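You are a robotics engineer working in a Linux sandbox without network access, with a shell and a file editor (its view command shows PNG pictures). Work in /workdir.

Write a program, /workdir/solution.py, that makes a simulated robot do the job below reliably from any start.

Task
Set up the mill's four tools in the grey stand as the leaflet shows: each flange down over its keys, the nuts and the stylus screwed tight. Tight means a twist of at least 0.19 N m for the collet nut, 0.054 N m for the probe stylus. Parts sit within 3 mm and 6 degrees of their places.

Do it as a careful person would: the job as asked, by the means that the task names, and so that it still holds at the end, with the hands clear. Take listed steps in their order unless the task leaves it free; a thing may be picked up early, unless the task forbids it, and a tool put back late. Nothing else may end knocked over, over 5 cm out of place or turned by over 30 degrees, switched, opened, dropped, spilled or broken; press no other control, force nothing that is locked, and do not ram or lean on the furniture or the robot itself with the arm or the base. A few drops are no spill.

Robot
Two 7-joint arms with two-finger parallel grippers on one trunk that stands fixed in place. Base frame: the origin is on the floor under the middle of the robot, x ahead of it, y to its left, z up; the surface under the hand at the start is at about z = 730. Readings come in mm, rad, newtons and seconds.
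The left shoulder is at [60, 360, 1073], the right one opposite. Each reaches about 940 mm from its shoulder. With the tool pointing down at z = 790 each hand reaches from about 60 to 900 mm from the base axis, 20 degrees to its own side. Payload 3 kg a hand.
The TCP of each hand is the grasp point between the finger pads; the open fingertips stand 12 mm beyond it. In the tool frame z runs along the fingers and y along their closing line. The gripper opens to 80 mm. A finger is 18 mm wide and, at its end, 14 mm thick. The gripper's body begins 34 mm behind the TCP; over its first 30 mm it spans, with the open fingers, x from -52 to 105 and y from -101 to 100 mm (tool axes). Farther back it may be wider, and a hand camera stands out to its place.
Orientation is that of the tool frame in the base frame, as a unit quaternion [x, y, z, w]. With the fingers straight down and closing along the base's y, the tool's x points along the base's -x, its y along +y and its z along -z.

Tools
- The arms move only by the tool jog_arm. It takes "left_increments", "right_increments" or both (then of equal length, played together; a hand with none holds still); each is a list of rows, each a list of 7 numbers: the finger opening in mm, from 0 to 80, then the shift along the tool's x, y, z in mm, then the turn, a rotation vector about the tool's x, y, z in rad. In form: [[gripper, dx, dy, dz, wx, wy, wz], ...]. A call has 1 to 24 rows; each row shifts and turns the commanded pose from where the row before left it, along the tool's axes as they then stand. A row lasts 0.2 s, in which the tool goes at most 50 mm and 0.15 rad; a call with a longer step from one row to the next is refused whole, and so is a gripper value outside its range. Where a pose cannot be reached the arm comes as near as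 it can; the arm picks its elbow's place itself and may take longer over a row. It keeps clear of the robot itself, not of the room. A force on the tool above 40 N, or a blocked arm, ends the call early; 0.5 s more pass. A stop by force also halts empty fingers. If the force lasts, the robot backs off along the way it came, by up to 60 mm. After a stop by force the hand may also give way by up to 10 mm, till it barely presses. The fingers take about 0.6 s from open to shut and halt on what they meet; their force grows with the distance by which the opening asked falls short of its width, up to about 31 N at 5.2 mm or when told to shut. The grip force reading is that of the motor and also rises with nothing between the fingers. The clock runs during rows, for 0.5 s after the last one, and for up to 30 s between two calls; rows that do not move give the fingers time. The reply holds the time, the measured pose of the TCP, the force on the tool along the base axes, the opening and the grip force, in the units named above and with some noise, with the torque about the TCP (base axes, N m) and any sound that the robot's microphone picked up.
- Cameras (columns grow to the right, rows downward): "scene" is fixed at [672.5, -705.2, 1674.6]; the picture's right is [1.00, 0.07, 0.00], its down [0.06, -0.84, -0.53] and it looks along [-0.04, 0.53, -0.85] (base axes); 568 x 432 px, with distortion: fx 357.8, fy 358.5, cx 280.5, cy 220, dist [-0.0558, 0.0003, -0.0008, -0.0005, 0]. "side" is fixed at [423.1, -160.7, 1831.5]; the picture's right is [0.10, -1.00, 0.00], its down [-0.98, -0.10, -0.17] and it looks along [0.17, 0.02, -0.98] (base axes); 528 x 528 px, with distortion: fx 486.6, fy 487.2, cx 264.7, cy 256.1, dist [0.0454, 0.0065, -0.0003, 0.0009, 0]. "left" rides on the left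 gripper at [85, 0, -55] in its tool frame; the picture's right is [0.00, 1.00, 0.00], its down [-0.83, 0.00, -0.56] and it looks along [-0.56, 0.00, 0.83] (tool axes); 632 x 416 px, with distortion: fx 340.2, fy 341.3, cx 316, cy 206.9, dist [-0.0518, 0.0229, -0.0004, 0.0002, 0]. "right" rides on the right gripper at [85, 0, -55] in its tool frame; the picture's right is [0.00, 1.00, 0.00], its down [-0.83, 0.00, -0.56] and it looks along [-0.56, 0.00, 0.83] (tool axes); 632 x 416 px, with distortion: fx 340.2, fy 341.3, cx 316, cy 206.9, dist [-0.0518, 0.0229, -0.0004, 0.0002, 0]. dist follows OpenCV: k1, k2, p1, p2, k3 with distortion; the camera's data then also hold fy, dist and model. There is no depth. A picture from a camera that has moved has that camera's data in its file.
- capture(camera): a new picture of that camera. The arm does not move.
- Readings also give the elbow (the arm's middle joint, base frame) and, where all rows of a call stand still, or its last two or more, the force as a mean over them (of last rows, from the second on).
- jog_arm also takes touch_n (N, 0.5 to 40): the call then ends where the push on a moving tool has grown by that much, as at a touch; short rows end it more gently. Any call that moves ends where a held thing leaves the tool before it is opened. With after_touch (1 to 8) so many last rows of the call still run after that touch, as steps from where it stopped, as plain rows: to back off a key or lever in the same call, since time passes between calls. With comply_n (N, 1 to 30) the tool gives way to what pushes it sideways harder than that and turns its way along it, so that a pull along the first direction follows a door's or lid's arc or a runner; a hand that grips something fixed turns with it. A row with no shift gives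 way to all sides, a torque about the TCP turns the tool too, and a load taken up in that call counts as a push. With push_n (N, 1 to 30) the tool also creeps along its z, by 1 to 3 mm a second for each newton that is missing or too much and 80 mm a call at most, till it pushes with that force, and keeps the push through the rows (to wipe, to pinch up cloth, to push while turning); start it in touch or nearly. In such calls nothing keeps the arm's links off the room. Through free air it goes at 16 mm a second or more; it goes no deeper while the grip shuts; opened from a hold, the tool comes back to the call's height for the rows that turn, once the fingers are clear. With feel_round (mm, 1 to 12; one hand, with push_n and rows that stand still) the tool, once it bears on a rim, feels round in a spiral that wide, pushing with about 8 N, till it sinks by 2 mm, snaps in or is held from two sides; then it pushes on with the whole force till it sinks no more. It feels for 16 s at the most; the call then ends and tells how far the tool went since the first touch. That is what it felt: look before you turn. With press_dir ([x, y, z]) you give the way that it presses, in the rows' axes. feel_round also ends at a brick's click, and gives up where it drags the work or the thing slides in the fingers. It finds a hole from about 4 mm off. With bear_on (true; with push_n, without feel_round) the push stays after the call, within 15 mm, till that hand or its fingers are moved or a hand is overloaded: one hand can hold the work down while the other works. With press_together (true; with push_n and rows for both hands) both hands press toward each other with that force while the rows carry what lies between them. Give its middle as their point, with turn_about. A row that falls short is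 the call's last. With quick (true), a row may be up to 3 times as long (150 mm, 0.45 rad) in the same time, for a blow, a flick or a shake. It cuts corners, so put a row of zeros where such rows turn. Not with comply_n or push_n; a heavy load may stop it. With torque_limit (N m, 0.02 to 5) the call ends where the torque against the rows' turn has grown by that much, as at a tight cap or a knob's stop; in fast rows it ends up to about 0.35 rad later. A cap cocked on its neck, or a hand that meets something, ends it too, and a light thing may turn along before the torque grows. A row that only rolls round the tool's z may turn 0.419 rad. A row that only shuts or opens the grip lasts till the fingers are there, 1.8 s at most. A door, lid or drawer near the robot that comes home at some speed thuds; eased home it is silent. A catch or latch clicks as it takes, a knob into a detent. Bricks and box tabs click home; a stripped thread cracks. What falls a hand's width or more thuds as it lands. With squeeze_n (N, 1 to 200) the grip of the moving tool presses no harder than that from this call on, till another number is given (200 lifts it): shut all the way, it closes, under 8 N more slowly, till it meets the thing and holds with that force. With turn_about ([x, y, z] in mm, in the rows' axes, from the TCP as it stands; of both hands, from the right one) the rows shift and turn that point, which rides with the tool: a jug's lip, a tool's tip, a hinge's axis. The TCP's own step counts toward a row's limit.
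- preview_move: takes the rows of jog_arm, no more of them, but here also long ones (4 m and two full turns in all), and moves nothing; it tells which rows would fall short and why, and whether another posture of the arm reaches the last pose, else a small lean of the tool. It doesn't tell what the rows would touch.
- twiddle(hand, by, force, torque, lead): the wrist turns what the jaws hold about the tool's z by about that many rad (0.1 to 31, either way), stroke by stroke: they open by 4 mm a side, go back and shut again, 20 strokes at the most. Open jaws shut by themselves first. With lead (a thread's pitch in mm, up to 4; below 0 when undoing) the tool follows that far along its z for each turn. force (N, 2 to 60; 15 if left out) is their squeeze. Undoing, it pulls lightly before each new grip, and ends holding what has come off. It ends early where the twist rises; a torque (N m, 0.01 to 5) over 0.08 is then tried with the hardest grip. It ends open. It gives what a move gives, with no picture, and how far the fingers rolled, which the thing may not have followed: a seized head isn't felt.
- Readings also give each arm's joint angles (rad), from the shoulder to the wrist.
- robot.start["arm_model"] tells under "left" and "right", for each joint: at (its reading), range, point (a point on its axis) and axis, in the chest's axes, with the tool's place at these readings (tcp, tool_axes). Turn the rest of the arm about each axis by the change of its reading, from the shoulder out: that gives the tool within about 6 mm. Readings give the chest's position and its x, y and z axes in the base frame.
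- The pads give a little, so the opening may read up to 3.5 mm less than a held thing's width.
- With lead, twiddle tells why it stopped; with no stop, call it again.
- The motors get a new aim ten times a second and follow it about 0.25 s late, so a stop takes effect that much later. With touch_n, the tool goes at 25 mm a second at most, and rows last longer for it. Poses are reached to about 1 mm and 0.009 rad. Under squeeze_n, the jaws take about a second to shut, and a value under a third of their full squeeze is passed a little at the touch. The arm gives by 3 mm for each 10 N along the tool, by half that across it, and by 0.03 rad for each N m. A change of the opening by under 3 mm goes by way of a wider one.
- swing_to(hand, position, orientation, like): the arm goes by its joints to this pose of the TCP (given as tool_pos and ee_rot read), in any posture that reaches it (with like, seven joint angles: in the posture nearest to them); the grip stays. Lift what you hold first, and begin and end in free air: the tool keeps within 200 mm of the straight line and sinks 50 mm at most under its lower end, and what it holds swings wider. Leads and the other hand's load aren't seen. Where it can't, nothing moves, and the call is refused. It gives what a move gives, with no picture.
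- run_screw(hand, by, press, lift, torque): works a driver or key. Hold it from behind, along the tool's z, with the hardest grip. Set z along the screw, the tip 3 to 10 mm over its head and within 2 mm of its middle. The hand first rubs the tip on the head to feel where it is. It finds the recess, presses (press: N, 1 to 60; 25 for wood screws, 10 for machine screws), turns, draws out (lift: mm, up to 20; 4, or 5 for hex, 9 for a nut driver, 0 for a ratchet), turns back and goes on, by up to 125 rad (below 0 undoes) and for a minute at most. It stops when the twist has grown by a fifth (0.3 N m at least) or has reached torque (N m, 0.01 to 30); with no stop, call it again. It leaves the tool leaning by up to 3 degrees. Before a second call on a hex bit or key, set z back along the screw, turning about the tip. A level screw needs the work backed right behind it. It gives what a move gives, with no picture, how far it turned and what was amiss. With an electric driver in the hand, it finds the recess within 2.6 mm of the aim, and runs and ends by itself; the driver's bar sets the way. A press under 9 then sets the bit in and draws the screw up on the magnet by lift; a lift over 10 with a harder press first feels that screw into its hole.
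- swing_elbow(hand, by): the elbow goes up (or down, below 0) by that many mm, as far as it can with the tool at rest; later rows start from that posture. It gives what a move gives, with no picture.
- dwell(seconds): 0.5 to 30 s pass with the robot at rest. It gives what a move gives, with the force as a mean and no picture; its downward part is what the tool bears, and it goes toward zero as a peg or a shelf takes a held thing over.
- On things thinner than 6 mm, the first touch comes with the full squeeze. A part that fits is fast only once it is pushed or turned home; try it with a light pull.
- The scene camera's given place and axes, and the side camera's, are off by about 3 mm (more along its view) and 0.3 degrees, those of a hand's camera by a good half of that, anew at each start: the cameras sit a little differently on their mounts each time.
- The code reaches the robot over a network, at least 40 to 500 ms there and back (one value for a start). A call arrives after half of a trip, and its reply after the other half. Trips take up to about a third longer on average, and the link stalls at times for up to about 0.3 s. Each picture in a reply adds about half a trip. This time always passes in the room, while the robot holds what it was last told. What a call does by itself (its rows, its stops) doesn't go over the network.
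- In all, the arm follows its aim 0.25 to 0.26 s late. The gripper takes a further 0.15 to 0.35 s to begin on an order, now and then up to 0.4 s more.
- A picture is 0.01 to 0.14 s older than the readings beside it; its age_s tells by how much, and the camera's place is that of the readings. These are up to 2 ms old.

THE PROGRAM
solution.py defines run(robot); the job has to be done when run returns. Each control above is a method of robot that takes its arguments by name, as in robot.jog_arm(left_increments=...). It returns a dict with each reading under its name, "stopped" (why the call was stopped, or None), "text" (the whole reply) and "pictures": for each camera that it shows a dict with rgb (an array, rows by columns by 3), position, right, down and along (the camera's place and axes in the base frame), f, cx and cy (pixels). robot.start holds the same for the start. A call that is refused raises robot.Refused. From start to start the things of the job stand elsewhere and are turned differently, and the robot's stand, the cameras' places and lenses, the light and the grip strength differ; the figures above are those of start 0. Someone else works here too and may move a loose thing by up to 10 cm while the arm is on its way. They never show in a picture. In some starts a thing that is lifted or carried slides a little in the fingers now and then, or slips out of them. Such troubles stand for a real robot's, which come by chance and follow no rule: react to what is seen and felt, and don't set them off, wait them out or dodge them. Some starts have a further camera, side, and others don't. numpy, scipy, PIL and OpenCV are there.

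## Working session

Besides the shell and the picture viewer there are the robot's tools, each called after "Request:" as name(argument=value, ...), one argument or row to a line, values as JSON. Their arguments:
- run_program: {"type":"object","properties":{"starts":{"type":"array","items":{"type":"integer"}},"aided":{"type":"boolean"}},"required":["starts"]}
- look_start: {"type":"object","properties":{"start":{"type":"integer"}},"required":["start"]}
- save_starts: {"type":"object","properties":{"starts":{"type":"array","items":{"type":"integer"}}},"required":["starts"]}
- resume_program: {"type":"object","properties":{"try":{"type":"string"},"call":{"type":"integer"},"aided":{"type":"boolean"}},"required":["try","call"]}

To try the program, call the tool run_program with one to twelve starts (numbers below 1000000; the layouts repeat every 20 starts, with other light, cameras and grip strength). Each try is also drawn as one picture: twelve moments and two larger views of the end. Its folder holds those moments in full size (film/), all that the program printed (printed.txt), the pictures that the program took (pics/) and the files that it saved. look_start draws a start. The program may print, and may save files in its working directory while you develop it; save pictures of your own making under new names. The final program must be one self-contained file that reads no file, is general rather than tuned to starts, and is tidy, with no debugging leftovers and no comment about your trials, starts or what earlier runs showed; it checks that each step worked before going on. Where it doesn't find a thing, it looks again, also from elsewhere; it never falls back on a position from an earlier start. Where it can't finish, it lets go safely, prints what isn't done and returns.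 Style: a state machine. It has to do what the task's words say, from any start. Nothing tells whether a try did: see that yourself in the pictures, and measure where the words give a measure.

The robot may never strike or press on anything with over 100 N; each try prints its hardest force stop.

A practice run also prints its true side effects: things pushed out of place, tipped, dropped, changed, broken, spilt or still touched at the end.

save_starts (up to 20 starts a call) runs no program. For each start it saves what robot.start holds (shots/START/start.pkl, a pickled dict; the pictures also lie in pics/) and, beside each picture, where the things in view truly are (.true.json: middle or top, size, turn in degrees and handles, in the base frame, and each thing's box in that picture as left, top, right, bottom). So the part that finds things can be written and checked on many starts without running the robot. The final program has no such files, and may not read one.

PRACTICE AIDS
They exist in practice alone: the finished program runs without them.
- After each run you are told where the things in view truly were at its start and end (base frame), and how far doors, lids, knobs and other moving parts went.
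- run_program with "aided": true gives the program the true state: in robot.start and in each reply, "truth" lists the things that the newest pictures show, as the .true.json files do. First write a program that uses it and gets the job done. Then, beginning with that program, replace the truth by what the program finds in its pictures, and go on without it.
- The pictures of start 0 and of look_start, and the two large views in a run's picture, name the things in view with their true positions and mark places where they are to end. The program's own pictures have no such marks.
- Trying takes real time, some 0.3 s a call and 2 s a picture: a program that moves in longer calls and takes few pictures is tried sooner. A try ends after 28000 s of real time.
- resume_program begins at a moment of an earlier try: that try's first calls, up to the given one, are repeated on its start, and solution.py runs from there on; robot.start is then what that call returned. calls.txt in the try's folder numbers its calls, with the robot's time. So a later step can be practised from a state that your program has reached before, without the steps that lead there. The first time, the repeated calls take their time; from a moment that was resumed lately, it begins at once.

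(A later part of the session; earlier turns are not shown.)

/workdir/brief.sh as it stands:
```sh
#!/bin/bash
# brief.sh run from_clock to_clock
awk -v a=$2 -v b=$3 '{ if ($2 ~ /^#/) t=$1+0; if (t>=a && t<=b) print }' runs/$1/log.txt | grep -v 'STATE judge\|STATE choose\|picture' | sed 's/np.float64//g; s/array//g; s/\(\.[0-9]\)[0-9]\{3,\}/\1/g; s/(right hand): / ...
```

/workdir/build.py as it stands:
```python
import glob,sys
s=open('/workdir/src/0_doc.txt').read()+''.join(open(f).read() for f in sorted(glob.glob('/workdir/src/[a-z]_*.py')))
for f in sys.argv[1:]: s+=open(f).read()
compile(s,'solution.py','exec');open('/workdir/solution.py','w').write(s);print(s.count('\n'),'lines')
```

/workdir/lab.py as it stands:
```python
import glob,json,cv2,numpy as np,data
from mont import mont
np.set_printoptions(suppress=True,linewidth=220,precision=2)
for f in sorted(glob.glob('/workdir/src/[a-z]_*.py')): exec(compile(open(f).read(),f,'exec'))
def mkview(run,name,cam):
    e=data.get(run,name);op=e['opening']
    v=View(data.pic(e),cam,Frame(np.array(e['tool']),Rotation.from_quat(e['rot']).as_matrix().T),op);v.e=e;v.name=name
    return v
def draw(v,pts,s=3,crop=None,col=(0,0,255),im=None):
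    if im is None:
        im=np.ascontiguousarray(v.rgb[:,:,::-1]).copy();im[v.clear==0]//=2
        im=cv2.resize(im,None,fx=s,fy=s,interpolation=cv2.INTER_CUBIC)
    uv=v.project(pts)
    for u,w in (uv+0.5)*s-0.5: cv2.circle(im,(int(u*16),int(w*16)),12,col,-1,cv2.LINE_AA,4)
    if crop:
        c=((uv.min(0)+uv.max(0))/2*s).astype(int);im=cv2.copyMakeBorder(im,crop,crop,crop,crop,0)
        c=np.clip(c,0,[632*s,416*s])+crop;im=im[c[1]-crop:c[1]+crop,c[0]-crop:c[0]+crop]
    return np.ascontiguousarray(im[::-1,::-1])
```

```bash
cd /workdir && ./brief.sh 034_start42 0 3000 | head -60; python build.py; python mock.py 2>&1 | tail -20; awk 'length>120' solution.py | wc -l; cp -r src src_035; head -30 solution.py
```

```text
 0.0 #0 STATE insert ('chamfer mill', 1) att 0
 1039.9 #1 2 {'touch_n': 5} [ 670.4 -147.6 968.3] yaw 3 p 0 F [0.1, 0.1, -0.3] Tz -0.02 op 10.6 j7 0.354 ['stopped in row 2 TOUCH
1039.9 #1 STATE stand_aside ('chamfer mill', 1) att 0
1039.9 #1 STATE set_down ('chamfer mill', 1) att 0
 1045.9 #3 4 {'touch_n': 4} [ 520.4 -148.4 803.5] yaw 0 p -0 F [0.2, -0.1, 0.2] Tz 0.0 op 10.6 j7 0.56 ['stopped in row 4 TOUCH
1048.5 #5 STATE locate ('chamfer mill', 1) att 0
 SEEN judge 0.39 centre [ 522.9 -149.3 764.8] foot z 729.8 tilt 0.0 bearing 0 slot None 
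1053.9 #9 STATE grasp ('chamfer mill', 1) att 1
 GRIP Pose(place=([ 522.9, -149.3, 789.8]), yaw=(20.0), pitch=(0.0), roll=(0.0)) op 29 merit -0.0 hold Hold(foot=([ 0., 0., 60.]), axis=([ 0., 0., -1.]), slot=None) Landing(yaw=(2.7), last_yaw=(2.7), short=(0.0)) 
1065.2 #15 STATE lift ('chamfer mill', 1) att 1
1066.5 #16 STATE carry ('chamfer mill', 1) att 1
1071.9 #18 STATE insert ('chamfer mill', 1) att 1
 1081.2 #24 13 {'touch_n': 4} [ 670.8 -149.3 920.1] yaw 3 p -0 F [-0.2, 0.7, -0.5] Tz 0.0 op 11.2 j7 0.346 ['stopped in row 13 TOUCH
 entered True [ 669.9 -148.5 823.8] height 36.1
1084.0 #26 STATE locate ('chamfer mill', 1) att 1
 SEEN judge 0.54 centre [ 670.8 -149. 894.4] foot z 859.4 tilt 0.0 bearing 0 slot None 
1089.3 #30 STATE finish ('chamfer mill', 1) att 1
2127 lines
   13   7 grasp chuck Pose(place=array([641.,  91., 876.]), yaw=np.int64(10), pitch=np.float64(0.0), roll=np.float64(0.0)) 48.5 Landing(yaw=np.float64(45.00573072407701), last_yaw=np.float64(45.00573072407701), short=np.float64(0.0)) 0.3s  
   55  28 grasp chuck Pose(place=array([559.,  91., 876.]), yaw=np.int64(10), pitch=np.float64(0.0), roll=np.float64(0.0)) 48.5 Landing(yaw=np.float64(45.00573072407701), last_yaw=np.float64(45.00573072407701), short=np.float64(0.0)) 0.4s  
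   97  49 grasp chuck Pose(place=array([559., 173., 876.]), yaw=np.int64(10), pitch=np.float64(0.0), roll=np.float64(0.0)) 48.5 Landing(yaw=np.float64(45.00573072407701), last_yaw=np.float64(45.00573072407701), short=np.float64(0.0)) 0.3s  
  143  71 grasp probe Pose(place=array([641., 173., 876.]), yaw=np.int64(10), pitch=np.float64(0.0), roll=np.float64(0.0)) 60.5 Landing(yaw=np.float64(45.00573072407701), last_yaw=np.float64(45.00573072407701), short=np.float64(0.0)) 0.3s  
  192  95 grasp red collet Pose(place=array([ 547., -512.,  781.]), yaw=np.float64(20.0), pitch=np.float64(0.0), roll=np.float64(0.0)) 42 Landing(yaw=np.float64(-0.4613485798664101), last_yaw=np.float64(-0.4613485798664101), short=np.float64(0.0)) 0.4s  
  230 116 grasp green collet Pose(place=array([ 547., -570.,  781.]), yaw=np.float64(20.0), pitch=np.float64(0.0), roll=np.float64(0.0)) 42 Landing(yaw=np.float64(2.697482231354968), last_yaw=np.float64(2.697482231354968), short=np.float64(0.0)) 0.4s  
  265 137 grasp blue collet Pose(place=array([ 547., -454.,  781.]), yaw=np.float64(20.0), pitch=np.float64(0.0), roll=np.float64(0.0)) 42 Landing(yaw=np.float64(-4.4413786299282805), last_yaw=np.float64(-4.4413786299282805), short=np.float64(0.0)) 0.3s  
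  300 157 grasp end mill Pose(place=array([ 667., -446.,  798.]), yaw=np.float64(30.0), pitch=np.float64(0.0), roll=np.float64(0.0)) 33 Landing(yaw=np.float64(-0.4613485798664101), last_yaw=np.float64(-0.4613485798664101), short=np.float64(0.0)) 0.3s  
  339 178 grasp chamfer mill Pose(place=array([ 667., -490.,  794.]), yaw=np.float64(30.0), pitch=np.float64(0.0), roll=np.float64(0.0)) 29 Landing(yaw=np.float64(2.697482231354968), last_yaw=np.float64(2.697482231354968), short=np.float64(0.0)) 0.3s  
  377 199 grasp drill Pose(place=array([ 667., -534.,  804.]), yaw=np.float64(20.0), pitch=np.float64(0.0), roll=np.float64(0.0)) 25 Landing(yaw=np.float64(-4.4413786299282805), last_yaw=np.float64(-4.4413786299282805), short=np.float64(0.0)) 0.4s  
  415 220 grasp nut Pose(place=array([ 602., -449.,  779.]), yaw=np.float64(40.0), pitch=np.float64(0.0), roll=np.float64(0.0)) 59 Landing(yaw=np.float64(41.67198475346693), last_yaw=np.float64(-78.32801524653307), short=np.float64(0.0)) 0.3s  
  523 269 screw nut Pose(place=array([ 602., -449.,  779.]), yaw=np.float64(40.0), pitch=np.float64(0.0), roll=np.float64(0.0)) 59 Landing(yaw=np.float64(41.67198475346693), last_yaw=np.float64(-78.32801524653307), short=np.float64(0.0)) 0.6s 0.0 (array([669.99, -66.8 , 876.8 ]), Landing(yaw=np.float64(213.67198475346692), last_yaw=np.float64(-78.32801524653307), short=np.float64(4.8)))
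  540 278 grasp nut Pose(place=array([ 607., -512.,  779.]), yaw=np.float64(40.0), pitch=np.float64(0.0), roll=np.float64(0.0)) 59 Landing(yaw=np.float64(139.09748223135497), last_yaw=np.float64(19.097482231354974), short=np.float64(0.0)) 0.4s  
  671 356 screw nut Pose(place=array([ 607., -512.,  779.]), yaw=np.float64(40.0), pitch=np.float64(0.0), roll=np.float64(0.0)) 59 Landing(yaw=np.float64(139.09748223135497), last_yaw=np.float64(19.097482231354974), short=np.float64(0.0)) 0.4s 0.0 (array([ 670. , -148.8,  872.8]), Landing(yaw=np.float64(159.09748223135497), last_yaw=np.float64(23.097482231354974), short=np.float64(0.8)))
  691 365 grasp nut Pose(place=array([ 610.93, -573.34,  774.06]), yaw=np.float64(112.0), pitch=np.float64(-35.0), roll=np.float64(0.0)) 59 Landing(yaw=np.float64(7.958621370071725), last_yaw=np.float64(-92.04137862992827), short=np.float64(0.0)) 3.1s  
  900 483 screw nut Pose(place=array([ 610.93, -573.34,  774.06]), yaw=np.float64(112.0), pitch=np.float64(-35.0), roll=np.float64(0.0)) 59 Landing(yaw=np.float64(7.958621370071725), last_yaw=np.float64(-92.04137862992827), short=np.float64(0.0)) 0.5s -35.0 (array([ 670.  , -230.8 ,  872.61]), Landing(yaw=np.float64(7.958621370071725), last_yaw=np.float64(-68.04137862992827), short=np.float64(0.6140938200331221)))
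  920 492 grasp stylus Pose(place=array([ 667., -578.,  769.]), yaw=np.float64(20.0), pitch=np.float64(0.0), roll=np.float64(0.0)) 31 Landing(yaw=np.float64(20.424473325016635), last_yaw=np.float64(-99.57552667498337), short=np.float64(0.0)) 0.5s  
 1022 539 screw stylus Pose(place=array([ 667., -578.,  769.]), yaw=np.float64(20.0), pitch=np.float64(0.0), roll=np.float64(0.0)) 31 Landing(yaw=np.float64(20.424473325016635), last_yaw=np.float64(-99.57552667498337), short=np.float64(0.0)) 0.4s 0.0 (array([ 670.01, -312.8 ,  894.  ]), Landing(yaw=np.float64(192.42447332501663), last_yaw=np.float64(-99.57552667498337), short=np.float64(0.0)))
1027.7000000000685 543 26.271382093429565
0
"""Sets up the mill's four tools in the stand, in the leaflet's order.

The right hand does the work and its camera finds everything, by fitting the shapes of the fixtures and parts to
the edges in its pictures. Lengths are in mm and angles in degrees.
"""
import functools
import math
from collections import namedtuple
from typing import NamedTuple

import cv2
import numpy as np
from scipy import ndimage
from scipy.spatial import ConvexHull
from scipy.spatial.transform import Rotation

UP = np.array([0.0, 0.0, 1.0])


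# ---------------------------------------------------------------- geometry

def unit(vector):
    vector = np.asarray(vector, float)
    return vector / np.maximum(np.linalg.norm(vector, axis=-1, keepdims=True), 1e-9)


def heading(degrees):
    angle = np.radians(degrees)
    return np.stack([np.cos(angle), np.sin(angle), np.zeros_like(angle)], -1)
```

Request:
run_program(
  starts=[100,101,102,103,104,105,106,107,108,109,110,111],
)

```text
start 100: the program ran to its end; ended at 1149 s after 648 calls; force stops 0; side effects: none; picture: runs/035_start100/film.png
truly, at the start (base frame, mm): collet chuck middle [559.0, 173.0, 808.0], turned -65.0 degrees; large collet middle [547.0, -512.0, 763.0], turned -90.0 degrees; end mill middle [667.0, -446.0, 771.0], turned -90.0 degrees; collet chuck middle [559.0, 91.0, 808.0], turned -125.0 degrees; medium collet middle [547.0, -570.0, 763.0], turned -90.0 degrees; chamfer mill middle [667.0, -490.0, 769.0], turned -90.0 degrees; collet chuck middle [641.0, 91.0, 808.0], turned -30.0 degrees; small collet middle [547.0, -454.0, 763.0], turned -90.0 degrees; twist drill middle [667.0, -534.0, 774.0], turned -90.0 degrees; touch probe middle [641.0, 173.0, 818.0], turned -75.0 degrees; collet nut middle [602.0, -449.0, 766.0], turned -93.0 degrees; collet nut middle [596.0, -516.0, 766.0], turned -90.0 degrees; collet nut middle [607.0, -576.0, 766.0], turned -90.0 degrees; probe stylus middle [667.0, -578.0, 771.0], turned -90.0 degrees; toe strap middle [581.0, 433.0, 737.0], turned 3.0 degrees; setting block middle [730.0, 418.0, 748.0], turned 0.0 degrees
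truly, at the end (base frame, mm): collet chuck middle [670.0, -231.0, 808.0], turned -91.0 degrees; large collet middle [670.0, -67.0, 878.0], turned -112.0 degrees; end mill middle [671.0, -67.0, 897.0], turned -121.0 degrees; collet chuck middle [670.0, -149.0, 808.0], turned 89.0 degrees; medium collet middle [670.0, -149.0, 878.0], turned -108.0 degrees; chamfer mill middle [670.0, -149.0, 895.0], turned -119.0 degrees; collet chuck middle [670.0, -67.0, 808.0], turned -91.0 degrees; small collet middle [670.0, -231.0, 878.0], turned -115.0 degrees; twist drill middle [670.0, -231.0, 900.0], turned -115.0 degrees; touch probe middle [670.0, -312.0, 818.0], turned -91.0 degrees; collet nut middle [670.0, -67.0, 885.0], turned -80.0 degrees; collet nut middle [670.0, -149.0, 885.0], turned 5.0 degrees; collet nut middle [670.0, -231.0, 884.0], turned -115.0 degrees; probe stylus middle [670.0, -312.0, 919.0], turned -90.0 degrees; toe strap middle [581.0, 505.0, 737.0], turned -2.0 degrees; toe strap middle [581.0, 433.0, 737.0], turned 3.0 degrees

start 101: the program ran to its end; ended at 1225 s after 645 calls; force stops 0; side effects: none; picture: runs/035_start101/film.png
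truly, at the start (base frame, mm): collet chuck middle [559.0, 173.0, 808.0], turned -65.0 degrees; large collet middle [547.0, -512.0, 763.0], turned -90.0 degrees; end mill middle [667.0, -446.0, 771.0], turned -90.0 degrees; collet chuck middle [559.0, 91.0, 808.0], turned -125.0 degrees; medium collet middle [547.0, -570.0, 763.0], turned -90.0 degrees; chamfer mill middle [667.0, -490.0, 769.0], turned -90.0 degrees; collet chuck middle [641.0, 91.0, 808.0], turned -30.0 degrees; small collet middle [547.0, -454.0, 763.0], turned -90.0 degrees; twist drill middle [667.0, -534.0, 774.0], turned -90.0 degrees; touch probe middle [641.0, 173.0, 818.0], turned -75.0 degrees; collet nut middle [596.0, -454.0, 766.0], turned -90.0 degrees; collet nut middle [607.0, -512.0, 766.0], turned -90.0 degrees; collet nut middle [622.0, -581.0, 766.0], turned -86.0 degrees; probe stylus middle [667.0, -578.0, 771.0], turned -90.0 degrees; toe strap middle [581.0, 433.0, 737.0], turned 3.0 degrees
truly, at the end (base frame, mm): collet chuck middle [670.0, -230.0, 808.0], turned -91.0 degrees; large collet middle [670.0, -67.0, 878.0], turned -111.0 degrees; end mill middle [670.0, -67.0, 897.0], turned -122.0 degrees; collet chuck middle [670.0, -149.0, 808.0], turned -91.0 degrees; medium collet middle [670.0, -148.0, 878.0], turned -109.0 degrees; chamfer mill middle [670.0, -148.0, 895.0], turned -121.0 degrees; collet chuck middle [670.0, -67.0, 808.0], turned -91.0 degrees; small collet middle [670.0, -230.0, 878.0], turned -114.0 degrees; twist drill middle [670.0, -230.0, 900.0], turned -115.0 degrees; touch probe middle [670.0, -313.0, 818.0], turned -90.0 degrees; collet nut middle [670.0, -67.0, 885.0], turned -93.0 degrees; collet nut middle [670.0, -149.0, 885.0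], turned 12.0 degrees; collet nut middle [670.0, -230.0, 884.0], turned 149.0 degrees; probe stylus middle [670.0, -313.0, 919.0], turned -90.0 degrees; toe strap middle [581.0, 505.0, 737.0], turned -2.0 degrees; toe strap middle [581.0, 433.0, 737.0], turned 3.0 degrees

start 102: the program ran to its end; ended at 1399 s after 715 calls; force stops 0; side effects: none; picture: runs/035_start102/film.png
truly, at the start (base frame, mm): collet chuck middle [559.0, 173.0, 808.0], turned -65.0 degrees; large collet middle [547.0, -512.0, 763.0], turned -90.0 degrees; end mill middle [667.0, -446.0, 771.0], turned -90.0 degrees; collet chuck middle [559.0, 91.0, 808.0], turned -125.0 degrees; medium collet middle [547.0, -570.0, 763.0], turned -90.0 degrees; chamfer mill middle [667.0, -490.0, 769.0], turned -90.0 degrees; collet chuck middle [641.0, 91.0, 808.0], turned -30.0 degrees; small collet middle [547.0, -454.0, 763.0], turned -90.0 degrees; twist drill middle [667.0, -534.0, 774.0], turned -90.0 degrees; touch probe middle [641.0, 173.0, 818.0], turned -75.0 degrees; collet nut middle [617.0, -449.0, 766.0], turned -92.0 degrees; collet nut middle [618.0, -512.0, 766.0], turned -84.0 degrees; collet nut middle [616.0, -582.0, 766.0], turned -94.0 degrees; probe stylus middle [667.0, -578.0, 771.0], turned -90.0 degrees; setting block middle [730.0, 418.0, 748.0], turned 0.0 degrees; toe strap middle [581.0, 433.0, 737.0], turned 3.0 degrees
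truly, at the end (base frame, mm): collet chuck middle [670.0, -231.0, 808.0], turned -91.0 degrees; large collet middle [670.0, -67.0, 878.0], turned -120.0 degrees; end mill middle [670.0, -67.0, 897.0], turned -132.0 degrees; collet chuck middle [670.0, -149.0, 808.0], turned -91.0 degrees; medium collet middle [670.0, -149.0, 878.0], turned -103.0 degrees; chamfer mill middle [670.0, -149.0, 895.0], turned -118.0 degrees; collet chuck middle [670.0, -67.0, 808.0], turned -91.0 degrees; small collet middle [670.0, -231.0, 878.0], turned -118.0 degrees; twist drill middle [670.0, -231.0, 900.0], turned -114.0 degrees; touch probe middle [670.0, -314.0, 818.0], turned -91.0 degrees; collet nut middle [670.0, -67.0, 885.0], turned -111.0 degrees; collet nut middle [670.0, -149.0, 885.0], turned 14.0 degrees; collet nut middle [670.0, -231.0, 884.0], turned -151.0 degrees; probe stylus middle [670.0, -314.0, 919.0], turned 147.0 degrees; leaflet middle [944.0, -162.0, 863.0], turned -93.0 degrees; toe strap middle [581.0, 505.0, 737.0], turned -2.0 degrees
Trouble in carry (nut): it slipped out of the fingers

start 103: the program ran to its end; ended at 1125 s after 644 calls; force stops 0; side effects: none; picture: runs/035_start103/film.png
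truly, at the start (base frame, mm): collet chuck middle [559.0, 173.0, 808.0], turned -65.0 degrees; large collet middle [547.0, -512.0, 763.0], turned -90.0 degrees; end mill middle [667.0, -446.0, 771.0], turned -90.0 degrees; collet chuck middle [559.0, 91.0, 808.0], turned -125.0 degrees; medium collet middle [547.0, -570.0, 763.0], turned -90.0 degrees; chamfer mill middle [667.0, -490.0, 769.0], turned -90.0 degrees; collet chuck middle [641.0, 91.0, 808.0], turned -30.0 degrees; small collet middle [547.0, -454.0, 763.0], turned -90.0 degrees; twist drill middle [667.0, -534.0, 774.0], turned -90.0 degrees; touch probe middle [641.0, 173.0, 818.0], turned -75.0 degrees; collet nut middle [604.0, -443.0, 766.0], turned -92.0 degrees; collet nut middle [616.0, -509.0, 766.0], turned -88.0 degrees; collet nut middle [610.0, -569.0, 766.0], turned -93.0 degrees; probe stylus middle [667.0, -578.0, 771.0], turned -90.0 degrees; setting block middle [730.0, 418.0, 748.0], turned 0.0 degrees; toe strap middle [581.0, 433.0, 737.0], turned 3.0 degrees
truly, at the end (base frame, mm): collet chuck middle [670.0, -231.0, 808.0], turned -91.0 degrees; large collet middle [670.0, -67.0, 878.0], turned -117.0 degrees; end mill middle [670.0, -66.0, 897.0], turned -125.0 degrees; collet chuck middle [670.0, -148.0, 808.0], turned -90.0 degrees; medium collet middle [670.0, -148.0, 878.0], turned -110.0 degrees; chamfer mill middle [670.0, -148.0, 895.0], turned -122.0 degrees; collet chuck middle [670.0, -67.0, 808.0], turned -91.0 degrees; small collet middle [670.0, -231.0, 878.0], turned -118.0 degrees; twist drill middle [670.0, -231.0, 900.0], turned -114.0 degrees; touch probe middle [670.0, -313.0, 818.0], turned -91.0 degrees; collet nut middle [670.0, -67.0, 884.0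], turned -99.0 degrees; collet nut middle [670.0, -148.0, 884.0], turned 11.0 degrees; collet nut middle [670.0, -231.0, 885.0], turned -43.0 degrees; probe stylus middle [670.0, -313.0, 919.0], turned -91.0 degrees; toe strap middle [581.0, 505.0, 737.0], turned -2.0 degrees; toe strap middle [581.0, 433.0, 737.0], turned 3.0 degrees

start 104: the program ran to its end; ended at 1233 s after 648 calls; force stops 0; side effects: none; picture: runs/035_start104/film.png
truly, at the start (base frame, mm): collet chuck middle [559.0, 173.0, 808.0], turned -65.0 degrees; large collet middle [547.0, -512.0, 763.0], turned -90.0 degrees; end mill middle [667.0, -446.0, 771.0], turned -90.0 degrees; collet chuck middle [559.0, 91.0, 808.0], turned -125.0 degrees; medium collet middle [547.0, -570.0, 763.0], turned -90.0 degrees; chamfer mill middle [667.0, -490.0, 769.0], turned -90.0 degrees; collet chuck middle [641.0, 91.0, 808.0], turned -30.0 degrees; small collet middle [547.0, -454.0, 763.0], turned -90.0 degrees; twist drill middle [667.0, -534.0, 774.0], turned -90.0 degrees; touch probe middle [641.0, 173.0, 818.0], turned -75.0 degrees; collet nut middle [607.0, -448.0, 766.0], turned -90.0 degrees; collet nut middle [607.0, -512.0, 766.0], turned -90.0 degrees; collet nut middle [599.0, -571.0, 766.0], turned -91.0 degrees; probe stylus middle [667.0, -578.0, 771.0], turned -90.0 degrees; toe strap middle [581.0, 433.0, 737.0], turned 3.0 degrees
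truly, at the end (base frame, mm): collet chuck middle [670.0, -231.0, 808.0], turned -91.0 degrees; large collet middle [670.0, -68.0, 878.0], turned -121.0 degrees; end mill middle [670.0, -68.0, 897.0], turned -132.0 degrees; collet chuck middle [670.0, -150.0, 808.0], turned -91.0 degrees; medium collet middle [670.0, -149.0, 878.0], turned -108.0 degrees; chamfer mill middle [670.0, -149.0, 895.0], turned -117.0 degrees; collet chuck middle [670.0, -68.0, 808.0], turned -91.0 degrees; small collet middle [670.0, -231.0, 878.0], turned -115.0 degrees; twist drill middle [670.0, -231.0, 900.0], turned -115.0 degrees; touch probe middle [670.0, -313.0, 818.0], turned -91.0 degrees; collet nut middle [670.0, -68.0, 885.0], turned -82.0 degrees; collet nut middle [670.0, -150.0, 885.0], turned 14.0 degrees; collet nut middle [670.0, -231.0, 884.0], turned -112.0 degrees; probe stylus middle [670.0, -313.0, 919.0], turned -112.0 degrees; toe strap middle [581.0, 505.0, 737.0], turned -2.0 degrees; toe strap middle [581.0, 433.0, 737.0], turned 3.0 degrees

start 105: the program ran to its end; ended at 1332 s after 770 calls; force stops 2, the hardest at 40 N; side effects: none; picture: runs/035_start105/film.png
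truly, at the start (base frame, mm): collet chuck middle [559.0, 173.0, 808.0], turned -65.0 degrees; large collet middle [547.0, -512.0, 763.0], turned -90.0 degrees; end mill middle [667.0, -446.0, 771.0], turned -90.0 degrees; collet chuck middle [559.0, 91.0, 808.0], turned -125.0 degrees; medium collet middle [547.0, -570.0, 763.0], turned -90.0 degrees; chamfer mill middle [667.0, -490.0, 769.0], turned -90.0 degrees; collet chuck middle [641.0, 91.0, 808.0], turned -30.0 degrees; small collet middle [547.0, -454.0, 763.0], turned -90.0 degrees; twist drill middle [667.0, -534.0, 774.0], turned -90.0 degrees; touch probe middle [641.0, 173.0, 818.0], turned -75.0 degrees; collet nut middle [611.0, -448.0, 766.0], turned -90.0 degrees; collet nut middle [613.0, -515.0, 766.0], turned -87.0 degrees; collet nut middle [607.0, -576.0, 766.0], turned -90.0 degrees; probe stylus middle [667.0, -578.0, 771.0], turned -90.0 degrees
truly, at the end (base frame, mm): collet chuck middle [670.0, -230.0, 808.0], turned -91.0 degrees; large collet middle [670.0, -67.0, 878.0], turned -113.0 degrees; end mill middle [670.0, -67.0, 897.0], turned 115.0 degrees; collet chuck middle [670.0, -148.0, 808.0], turned -91.0 degrees; medium collet middle [670.0, -149.0, 878.0], turned -121.0 degrees; chamfer mill middle [670.0, -149.0, 895.0], turned 150.0 degrees; collet chuck middle [670.0, -67.0, 808.0], turned -91.0 degrees; small collet middle [670.0, -230.0, 878.0], turned -113.0 degrees; twist drill middle [670.0, -230.0, 900.0], turned -114.0 degrees; touch probe middle [670.0, -312.0, 818.0], turned -91.0 degrees; collet nut middle [670.0, -67.0, 885.0], turned -73.0 degrees; collet nut middle [670.0, -148.0, 884.0], turned 11.0 degrees; collet nut middle [670.0, -230.0, 884.0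], turned -114.0 degrees; probe stylus middle [670.0, -312.0, 919.0], turned -178.0 degrees; toe strap middle [581.0, 505.0, 737.0], turned -2.0 degrees; toe strap middle [581.0, 433.0, 737.0], turned 3.0 degrees
Trouble in lift (probe): it is stuck
Trouble in carry (green collet): it slipped out of the fingers
Trouble in carry (stylus): it slipped out of the fingers

start 106: the program ran to its end; ended at 1422 s after 721 calls; force stops 0; side effects: none; picture: runs/035_start106/film.png
truly, at the start (base frame, mm): collet chuck middle [559.0, 173.0, 808.0], turned -65.0 degrees; large collet middle [547.0, -512.0, 763.0], turned -90.0 degrees; end mill middle [667.0, -446.0, 771.0], turned -90.0 degrees; collet chuck middle [559.0, 91.0, 808.0], turned -125.0 degrees; medium collet middle [547.0, -570.0, 763.0], turned -90.0 degrees; chamfer mill middle [667.0, -490.0, 769.0], turned -90.0 degrees; collet chuck middle [641.0, 91.0, 808.0], turned -30.0 degrees; small collet middle [547.0, -454.0, 763.0], turned -90.0 degrees; twist drill middle [667.0, -534.0, 774.0], turned -90.0 degrees; touch probe middle [641.0, 173.0, 818.0], turned -75.0 degrees; collet nut middle [605.0, -442.0, 766.0], turned -85.0 degrees; collet nut middle [608.0, -510.0, 766.0], turned -86.0 degrees; collet nut middle [614.0, -581.0, 766.0], turned -91.0 degrees; probe stylus middle [667.0, -578.0, 771.0], turned -90.0 degrees; toe strap middle [581.0, 433.0, 737.0], turned 3.0 degrees; setting block middle [730.0, 418.0, 748.0], turned 0.0 degrees
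truly, at the end (base frame, mm): collet chuck middle [670.0, -230.0, 808.0], turned -91.0 degrees; large collet middle [670.0, -67.0, 878.0], turned -150.0 degrees; end mill middle [670.0, -68.0, 897.0], turned -112.0 degrees; collet chuck middle [670.0, -149.0, 808.0], turned -91.0 degrees; medium collet middle [670.0, -149.0, 878.0], turned -105.0 degrees; chamfer mill middle [670.0, -149.0, 895.0], turned -119.0 degrees; collet chuck middle [670.0, -67.0, 808.0], turned -91.0 degrees; small collet middle [671.0, -230.0, 878.0], turned -117.0 degrees; twist drill middle [671.0, -230.0, 900.0], turned -114.0 degrees; touch probe middle [670.0, -312.0, 818.0], turned -89.0 degrees; collet nut middle [670.0, -67.0, 885.0], turned -82.0 degrees; collet nut middle [670.0, -149.0, 884.0], turned 22.0 degrees; collet nut middle [670.0, -230.0, 884.0], turned 25.0 degrees; probe stylus middle [670.0, -312.0, 919.0], turned -104.0 degrees; leaflet middle [894.0, -107.0, 863.0], turned -86.0 degrees; toe strap middle [581.0, 505.0, 737.0], turned -2.0 degrees
Trouble in carry (red collet): it slipped out of the fingers
Trouble in carry (nut): it slipped out of the fingers

start 107: the program ran to its end; ended at 1164 s after 654 calls; force stops 0; side effects: none; picture: runs/035_start107/film.png
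truly, at the start (base frame, mm): collet chuck middle [559.0, 173.0, 808.0], turned -65.0 degrees; large collet middle [547.0, -512.0, 763.0], turned -90.0 degrees; end mill middle [667.0, -446.0, 771.0], turned -90.0 degrees; collet chuck middle [559.0, 91.0, 808.0], turned -125.0 degrees; medium collet middle [547.0, -570.0, 763.0], turned -90.0 degrees; chamfer mill middle [667.0, -490.0, 769.0], turned -90.0 degrees; collet chuck middle [641.0, 91.0, 808.0], turned -30.0 degrees; small collet middle [547.0, -454.0, 763.0], turned -90.0 degrees; twist drill middle [667.0, -534.0, 774.0], turned -90.0 degrees; touch probe middle [641.0, 173.0, 818.0], turned -75.0 degrees; collet nut middle [601.0, -446.0, 766.0], turned -89.0 degrees; collet nut middle [601.0, -508.0, 766.0], turned -96.0 degrees; collet nut middle [600.0, -583.0, 766.0], turned -92.0 degrees; probe stylus middle [667.0, -578.0, 771.0], turned -90.0 degrees; toe strap middle [581.0, 433.0, 737.0], turned 3.0 degrees; leaflet middle [928.0, -121.0, 863.0], turned -93.0 degrees
truly, at the end (base frame, mm): collet chuck middle [670.0, -230.0, 808.0], turned -91.0 degrees; large collet middle [670.0, -67.0, 878.0], turned -113.0 degrees; end mill middle [670.0, -67.0, 897.0], turned 38.0 degrees; collet chuck middle [670.0, -148.0, 808.0], turned -91.0 degrees; medium collet middle [670.0, -148.0, 878.0], turned -106.0 degrees; chamfer mill middle [670.0, -148.0, 895.0], turned -118.0 degrees; collet chuck middle [670.0, -67.0, 808.0], turned -91.0 degrees; small collet middle [670.0, -230.0, 878.0], turned -118.0 degrees; twist drill middle [670.0, -230.0, 900.0], turned -117.0 degrees; touch probe middle [670.0, -313.0, 818.0], turned -91.0 degrees; collet nut middle [670.0, -67.0, 885.0], turned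 -84.0 degrees; collet nut middle [670.0, -148.0, 885.0], turned 24.0 degrees; collet nut middle [670.0, -230.0, 884.0], turned -125.0 degrees; probe stylus middle [670.0, -313.0, 919.0], turned -90.0 degrees; leaflet middle [928.0, -121.0, 863.0], turned -93.0 degrees; toe strap middle [581.0, 505.0, 737.0], turned -2.0 degrees

start 108: the program ran to its end; ended at 1120 s after 632 calls; force stops 0; side effects: none; picture: runs/035_start108/film.png
truly, at the start (base frame, mm): collet chuck middle [559.0, 173.0, 808.0], turned -65.0 degrees; large collet middle [547.0, -512.0, 763.0], turned -90.0 degrees; end mill middle [667.0, -446.0, 771.0], turned -90.0 degrees; collet chuck middle [559.0, 91.0, 808.0], turned -125.0 degrees; medium collet middle [547.0, -570.0, 763.0], turned -90.0 degrees; chamfer mill middle [667.0, -490.0, 769.0], turned -90.0 degrees; collet chuck middle [641.0, 91.0, 808.0], turned -30.0 degrees; small collet middle [547.0, -454.0, 763.0], turned -90.0 degrees; twist drill middle [667.0, -534.0, 774.0], turned -90.0 degrees; touch probe middle [641.0, 173.0, 818.0], turned -75.0 degrees; collet nut middle [610.0, -445.0, 766.0], turned -90.0 degrees; collet nut middle [602.0, -513.0, 766.0], turned -89.0 degrees; collet nut middle [614.0, -575.0, 766.0], turned -80.0 degrees; probe stylus middle [667.0, -578.0, 771.0], turned -90.0 degrees; toe strap middle [581.0, 433.0, 737.0], turned 3.0 degrees; setting block middle [730.0, 418.0, 748.0], turned 0.0 degrees
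truly, at the end (base frame, mm): collet chuck middle [670.0, -231.0, 808.0], turned -91.0 degrees; large collet middle [670.0, -66.0, 878.0], turned -105.0 degrees; end mill middle [670.0, -66.0, 897.0], turned -121.0 degrees; collet chuck middle [670.0, -150.0, 808.0], turned 89.0 degrees; medium collet middle [670.0, -150.0, 878.0], turned -105.0 degrees; chamfer mill middle [670.0, -150.0, 895.0], turned -118.0 degrees; collet chuck middle [670.0, -66.0, 808.0], turned -91.0 degrees; small collet middle [670.0, -231.0, 878.0], turned -111.0 degrees; twist drill middle [670.0, -231.0, 900.0], turned -115.0 degrees; touch probe middle [670.0, -313.0, 818.0], turned -91.0 degrees; collet nut middle [670.0, -66.0, 885.0], turned -61.0 degrees; collet nut middle [670.0, -150.0, 885.0], turned 10.0 degrees; collet nut middle [670.0, -231.0, 884.0], turned 173.0 degrees; probe stylus middle [670.0, -313.0, 919.0], turned -90.0 degrees; toe strap middle [581.0, 505.0, 737.0], turned -2.0 degrees; toe strap middle [581.0, 433.0, 737.0], turned 3.0 degrees

start 109: the program ran to its end; ended at 1251 s after 634 calls; force stops 0; side effects: none; picture: runs/035_start109/film.png
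truly, at the start (base frame, mm): collet chuck middle [559.0, 173.0, 808.0], turned -65.0 degrees; large collet middle [547.0, -512.0, 763.0], turned -90.0 degrees; end mill middle [667.0, -446.0, 771.0], turned -90.0 degrees; collet chuck middle [559.0, 91.0, 808.0], turned -125.0 degrees; medium collet middle [547.0, -570.0, 763.0], turned -90.0 degrees; chamfer mill middle [667.0, -490.0, 769.0], turned -90.0 degrees; collet chuck middle [641.0, 91.0, 808.0], turned -30.0 degrees; small collet middle [547.0, -454.0, 763.0], turned -90.0 degrees; twist drill middle [667.0, -534.0, 774.0], turned -90.0 degrees; touch probe middle [641.0, 173.0, 818.0], turned -75.0 degrees; collet nut middle [613.0, -444.0, 766.0], turned -88.0 degrees; collet nut middle [619.0, -511.0, 766.0], turned -93.0 degrees; collet nut middle [608.0, -579.0, 766.0], turned -92.0 degrees; probe stylus middle [667.0, -578.0, 771.0], turned -90.0 degrees; toe strap middle [581.0, 433.0, 737.0], turned 3.0 degrees; setting block middle [730.0, 418.0, 748.0], turned 0.0 degrees
truly, at the end (base frame, mm): collet chuck middle [670.0, -230.0, 808.0], turned -91.0 degrees; large collet middle [670.0, -66.0, 878.0], turned -111.0 degrees; end mill middle [670.0, -66.0, 897.0], turned -121.0 degrees; collet chuck middle [670.0, -149.0, 808.0], turned -90.0 degrees; medium collet middle [670.0, -149.0, 878.0], turned -103.0 degrees; chamfer mill middle [670.0, -149.0, 895.0], turned -120.0 degrees; collet chuck middle [670.0, -67.0, 808.0], turned -91.0 degrees; small collet middle [670.0, -230.0, 878.0], turned -115.0 degrees; twist drill middle [670.0, -231.0, 900.0], turned -114.0 degrees; touch probe middle [670.0, -313.0, 818.0], turned -90.0 degrees; collet nut middle [670.0, -67.0, 885.0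], turned -83.0 degrees; collet nut middle [670.0, -149.0, 885.0], turned 30.0 degrees; collet nut middle [670.0, -230.0, 884.0], turned -117.0 degrees; probe stylus middle [670.0, -313.0, 919.0], turned -80.0 degrees; toe strap middle [581.0, 505.0, 737.0], turned -2.0 degrees; toe strap middle [581.0, 433.0, 737.0], turned 3.0 degrees

start 110: the program ran to its end; ended at 1410 s after 611 calls; force stops 0; side effects: none; picture: runs/035_start110/film.png
truly, at the start (base frame, mm): collet chuck middle [559.0, 173.0, 808.0], turned -65.0 degrees; large collet middle [547.0, -512.0, 763.0], turned -90.0 degrees; end mill middle [667.0, -446.0, 771.0], turned -90.0 degrees; collet chuck middle [559.0, 91.0, 808.0], turned -125.0 degrees; medium collet middle [547.0, -570.0, 763.0], turned -90.0 degrees; chamfer mill middle [667.0, -490.0, 769.0], turned -90.0 degrees; collet chuck middle [641.0, 91.0, 808.0], turned -30.0 degrees; small collet middle [547.0, -454.0, 763.0], turned -90.0 degrees; twist drill middle [667.0, -534.0, 774.0], turned -90.0 degrees; touch probe middle [641.0, 173.0, 818.0], turned -75.0 degrees; collet nut middle [601.0, -452.0, 766.0], turned -89.0 degrees; collet nut middle [612.0, -516.0, 766.0], turned -85.0 degrees; collet nut middle [603.0, -586.0, 766.0], turned -89.0 degrees; probe stylus middle [667.0, -578.0, 771.0], turned -90.0 degrees; toe strap middle [581.0, 433.0, 737.0], turned 3.0 degrees; setting block middle [730.0, 418.0, 748.0], turned 0.0 degrees
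truly, at the end (base frame, mm): collet chuck middle [670.0, -230.0, 808.0], turned -91.0 degrees; large collet middle [670.0, -67.0, 878.0], turned -91.0 degrees; end mill middle [670.0, -67.0, 897.0], turned -121.0 degrees; collet chuck middle [560.0, -94.0, 757.0], turned -118.0 degrees; medium collet middle [547.0, -570.0, 763.0], turned -90.0 degrees; chamfer mill middle [667.0, -490.0, 769.0], turned -90.0 degrees; collet chuck middle [670.0, -67.0, 808.0], turned -91.0 degrees; small collet middle [670.0, -230.0, 878.0], turned -116.0 degrees; twist drill middle [670.0, -230.0, 900.0], turned -112.0 degrees; touch probe middle [670.0, -313.0, 818.0], turned -91.0 degrees; collet nut middle [670.0, -67.0, 885.0], turned -83.0 degrees; collet nut middle [670.0, -230.0, 884.0], turned -2.0 degrees; collet nut middle [603.0, -586.0, 766.0], turned -89.0 degrees; probe stylus middle [670.0, -313.0, 919.0], turned -89.0 degrees; leaflet middle [964.0, -183.0, 863.0], turned -94.0 degrees; toe strap middle [581.0, 505.0, 737.0], turned -2.0 degrees
Trouble in carry (chuck): it slipped out of the fingers
Trouble in grasp (chuck): the fingers met something
Trouble in grasp (chuck): the fingers met something
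Trouble in grasp (chuck): the fingers met something
Trouble in grasp (chuck): the fingers met something
Trouble in grasp (chuck): the fingers met something
Trouble in grasp (chuck): the fingers met something
Trouble in lift (red collet): it slipped out of the fingers
Not done: the chuck of pocket 2
Not done: the green collet of pocket 2
Not done: the chamfer mill of pocket 2
Not done: the nut of pocket 2

start 111: the program ran to its end; ended at 1378 s after 673 calls; force stops 0; side effects: none; picture: runs/035_start111/film.png
truly, at the start (base frame, mm): collet chuck middle [559.0, 173.0, 808.0], turned -65.0 degrees; large collet middle [547.0, -512.0, 763.0], turned -90.0 degrees; end mill middle [667.0, -446.0, 771.0], turned -90.0 degrees; collet chuck middle [559.0, 91.0, 808.0], turned -125.0 degrees; medium collet middle [547.0, -570.0, 763.0], turned -90.0 degrees; chamfer mill middle [667.0, -490.0, 769.0], turned -90.0 degrees; collet chuck middle [641.0, 91.0, 808.0], turned -30.0 degrees; small collet middle [547.0, -454.0, 763.0], turned -90.0 degrees; twist drill middle [667.0, -534.0, 774.0], turned -90.0 degrees; touch probe middle [641.0, 173.0, 818.0], turned -75.0 degrees; collet nut middle [606.0, -453.0, 766.0], turned -87.0 degrees; collet nut middle [607.0, -512.0, 766.0], turned -90.0 degrees; collet nut middle [597.0, -579.0, 766.0], turned -93.0 degrees; probe stylus middle [667.0, -578.0, 771.0], turned -90.0 degrees; toe strap middle [581.0, 433.0, 737.0], turned 3.0 degrees; setting block middle [730.0, 418.0, 748.0], turned 0.0 degrees
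truly, at the end (base frame, mm): collet chuck middle [670.0, -231.0, 808.0], turned -91.0 degrees; large collet middle [670.0, -67.0, 878.0], turned -112.0 degrees; end mill middle [670.0, -67.0, 897.0], turned -121.0 degrees; collet chuck middle [670.0, -149.0, 808.0], turned -91.0 degrees; medium collet middle [670.0, -149.0, 878.0], turned -103.0 degrees; chamfer mill middle [670.0, -149.0, 895.0], turned -117.0 degrees; collet chuck middle [670.0, -67.0, 808.0], turned -91.0 degrees; small collet middle [670.0, -231.0, 878.0], turned -117.0 degrees; twist drill middle [670.0, -231.0, 900.0], turned -114.0 degrees; touch probe middle [670.0, -313.0, 818.0], turned -91.0 degrees; collet nut middle [670.0, -67.0, 885.0], turned -86.0 degrees; collet nut middle [670.0, -149.0, 885.0], turned 31.0 degrees; collet nut middle [670.0, -231.0, 885.0], turned -119.0 degrees; probe stylus middle [670.0, -313.0, 919.0], turned -90.0 degrees; toe strap middle [581.0, 505.0, 737.0], turned -2.0 degrees; toe strap middle [581.0, 433.0, 737.0], turned 3.0 degrees
```

```bash
cd /workdir && ls runs/035_start110 runs/035_start110/pics | head -150 | tr '\n' ' '; echo; cat runs/035_start110/printed.txt; sed -n 30,130p runs/035_start110/calls.txt | cut -c1-200
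```

```text
runs/035_start110: calls.txt film film.png pics printed.txt solution.py  runs/035_start110/pics: 000_left.json 000_left.png 000_right.json 000_right.png 000_scene.json 000_scene.png 000_side.json 000_side.png 003_right.json 003_right.png 006_right.json 006_right.png 008_right.json 008_right.png 014_right.json 014_right.png 017_right.json 017_right.png 019_right.json 019_right.png 022_right.json 022_right.png 025_right.json 025_right.png 027_right.json 027_right.png 030_right.json 030_right.png 032_right.json 032_right.png 059_right.json 059_right.png 061_right.json 061_right.png 064_right.json 064_right.png 066_right.json 066_right.png 085_right.json 085_right.png 087_right.json 087_right.png 090_right.json 090_right.png 092_right.json 092_right.png 095_right.json 095_right.png 098_right.json 098_right.png 100_right.json 100_right.png 114_right.json 114_right.png 116_right.json 116_right.png 130_right.json 130_right.png 133_right.json 133_right.png 135_right.json 135_right.png 137_right.json 137_right.png 139_right.json 139_right.png 142_right.json 142_right.png 144_right.json 144_right.png 157_right.json 157_right.png 160_right.json 160_right.png 162_right.json 162_right.png 164_right.json 164_right.png 166_right.json 166_right.png 169_right.json 169_right.png 171_right.json 171_right.png 173_right.json 173_right.png 175_right.json 175_right.png 188_right.json 188_right.png 191_right.json 191_right.png 193_right.json 193_right.png 195_right.json 195_right.png 197_right.json 197_right.png 200_right.json 200_right.png 202_right.json 202_right.png 215_right.json 215_right.png 217_right.json 217_right.png 219_right.json 219_right.png 221_right.json 221_right.png 224_right.json 224_right.png 226_right.json 226_right.png 228_right.json 228_right.png 243_right.json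 243_right.png 246_right.json 246_right.png 268_right.json 268_right.png 270_right.json 270_right.png 272_right.json 272_right.png 275_right.json 275_right.png 294_right.json 294_right.png 299_right.json 299_right.png 301_right.json 301_right.png 303_right.json 303_right.png 306_right.json 306_right.png 308_right.json 308_right.png 310_right.json 
Trouble in carry (chuck): it slipped out of the fingers
Trouble in grasp (chuck): the fingers met something
Trouble in grasp (chuck): the fingers met something
Trouble in grasp (chuck): the fingers met something
Trouble in grasp (chuck): the fingers met something
Trouble in grasp (chuck): the fingers met something
Trouble in grasp (chuck): the fingers met something
Trouble in lift (red collet): it slipped out of the fingers
Not done: the chuck of pocket 2
Not done: the green collet of pocket 2
Not done: the chamfer mill of pocket 2
Not done: the nut of pocket 2
30 72.8 s jog_arm
31 75.2 s jog_arm
32 80.3 s jog_arm
33 85.8 s jog_arm
34 88.8 s jog_arm
35 90.2 s jog_arm
36 91.3 s jog_arm
37 92.7 s jog_arm
38 93.9 s jog_arm
39 95.0 s jog_arm
40 100.8 s jog_arm
41 102.8 s jog_arm
42 104.3 s jog_arm
43 105.8 s jog_arm
44 107.3 s jog_arm
45 107.7 s capture
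46 111.0 s jog_arm
47 111.4 s capture
48 114.1 s jog_arm
49 114.6 s capture
50 118.0 s jog_arm
51 118.5 s capture
52 119.5 s preview_move
53 122.2 s jog_arm
54 123.8 s jog_arm
55 125.0 s jog_arm
56 127.4 s jog_arm
57 129.9 s jog_arm
58 134.9 s jog_arm
59 140.3 s jog_arm
60 141.9 s jog_arm
61 143.1 s jog_arm
62 146.3 s jog_arm
63 147.5 s jog_arm
64 149.4 s swing_to
65 151.6 s jog_arm
66 152.1 s capture
67 154.7 s jog_arm
68 155.1 s capture
69 157.8 s jog_arm
70 158.2 s capture
71 162.5 s jog_arm
72 162.9 s capture
73 166.2 s jog_arm
74 166.6 s capture
75 180.7 s jog_arm
76 181.2 s capture
77 185.4 s jog_arm
78 185.8 s capture
79 189.8 s preview_move
80 192.8 s jog_arm
81 194.4 s jog_arm
82 195.6 s jog_arm
83 197.3 s jog_arm
84 198.5 s jog_arm
85 200.0 s jog_arm
86 202.7 s jog_arm
87 204.5 s jog_arm
88 207.9 s swing_to
89 210.7 s jog_arm
90 211.1 s capture
91 214.4 s jog_arm
92 214.8 s capture
93 218.2 s preview_move
94 223.1 s jog_arm
95 224.7 s jog_arm
96 225.8 s jog_arm
97 228.0 s jog_arm
98 229.2 s jog_arm
99 230.4 s jog_arm
100 233.4 s jog_arm
101 235.1 s jog_arm
102 239.7 s swing_to
103 241.8 s jog_arm
104 242.2 s capture
105 245.7 s jog_arm
106 246.1 s capture
107 249.6 s jog_arm
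108 250.0 s capture
109 254.3 s jog_arm
110 254.8 s capture
111 258.0 s jog_arm
112 258.5 s capture
113 271.3 s jog_arm
114 271.7 s capture
115 275.2 s jog_arm
116 275.6 s capture
117 279.4 s preview_move
118 282.6 s jog_arm
119 284.1 s jog_arm
120 285.3 s jog_arm
121 287.4 s jog_arm
122 288.6 s jog_arm
123 289.9 s jog_arm
124 292.7 s jog_arm
125 294.6 s jog_arm
126 298.1 s swing_to
127 300.9 s jog_arm
128 301.4 s capture
129 304.8 s jog_arm
130 305.2 s capture
```

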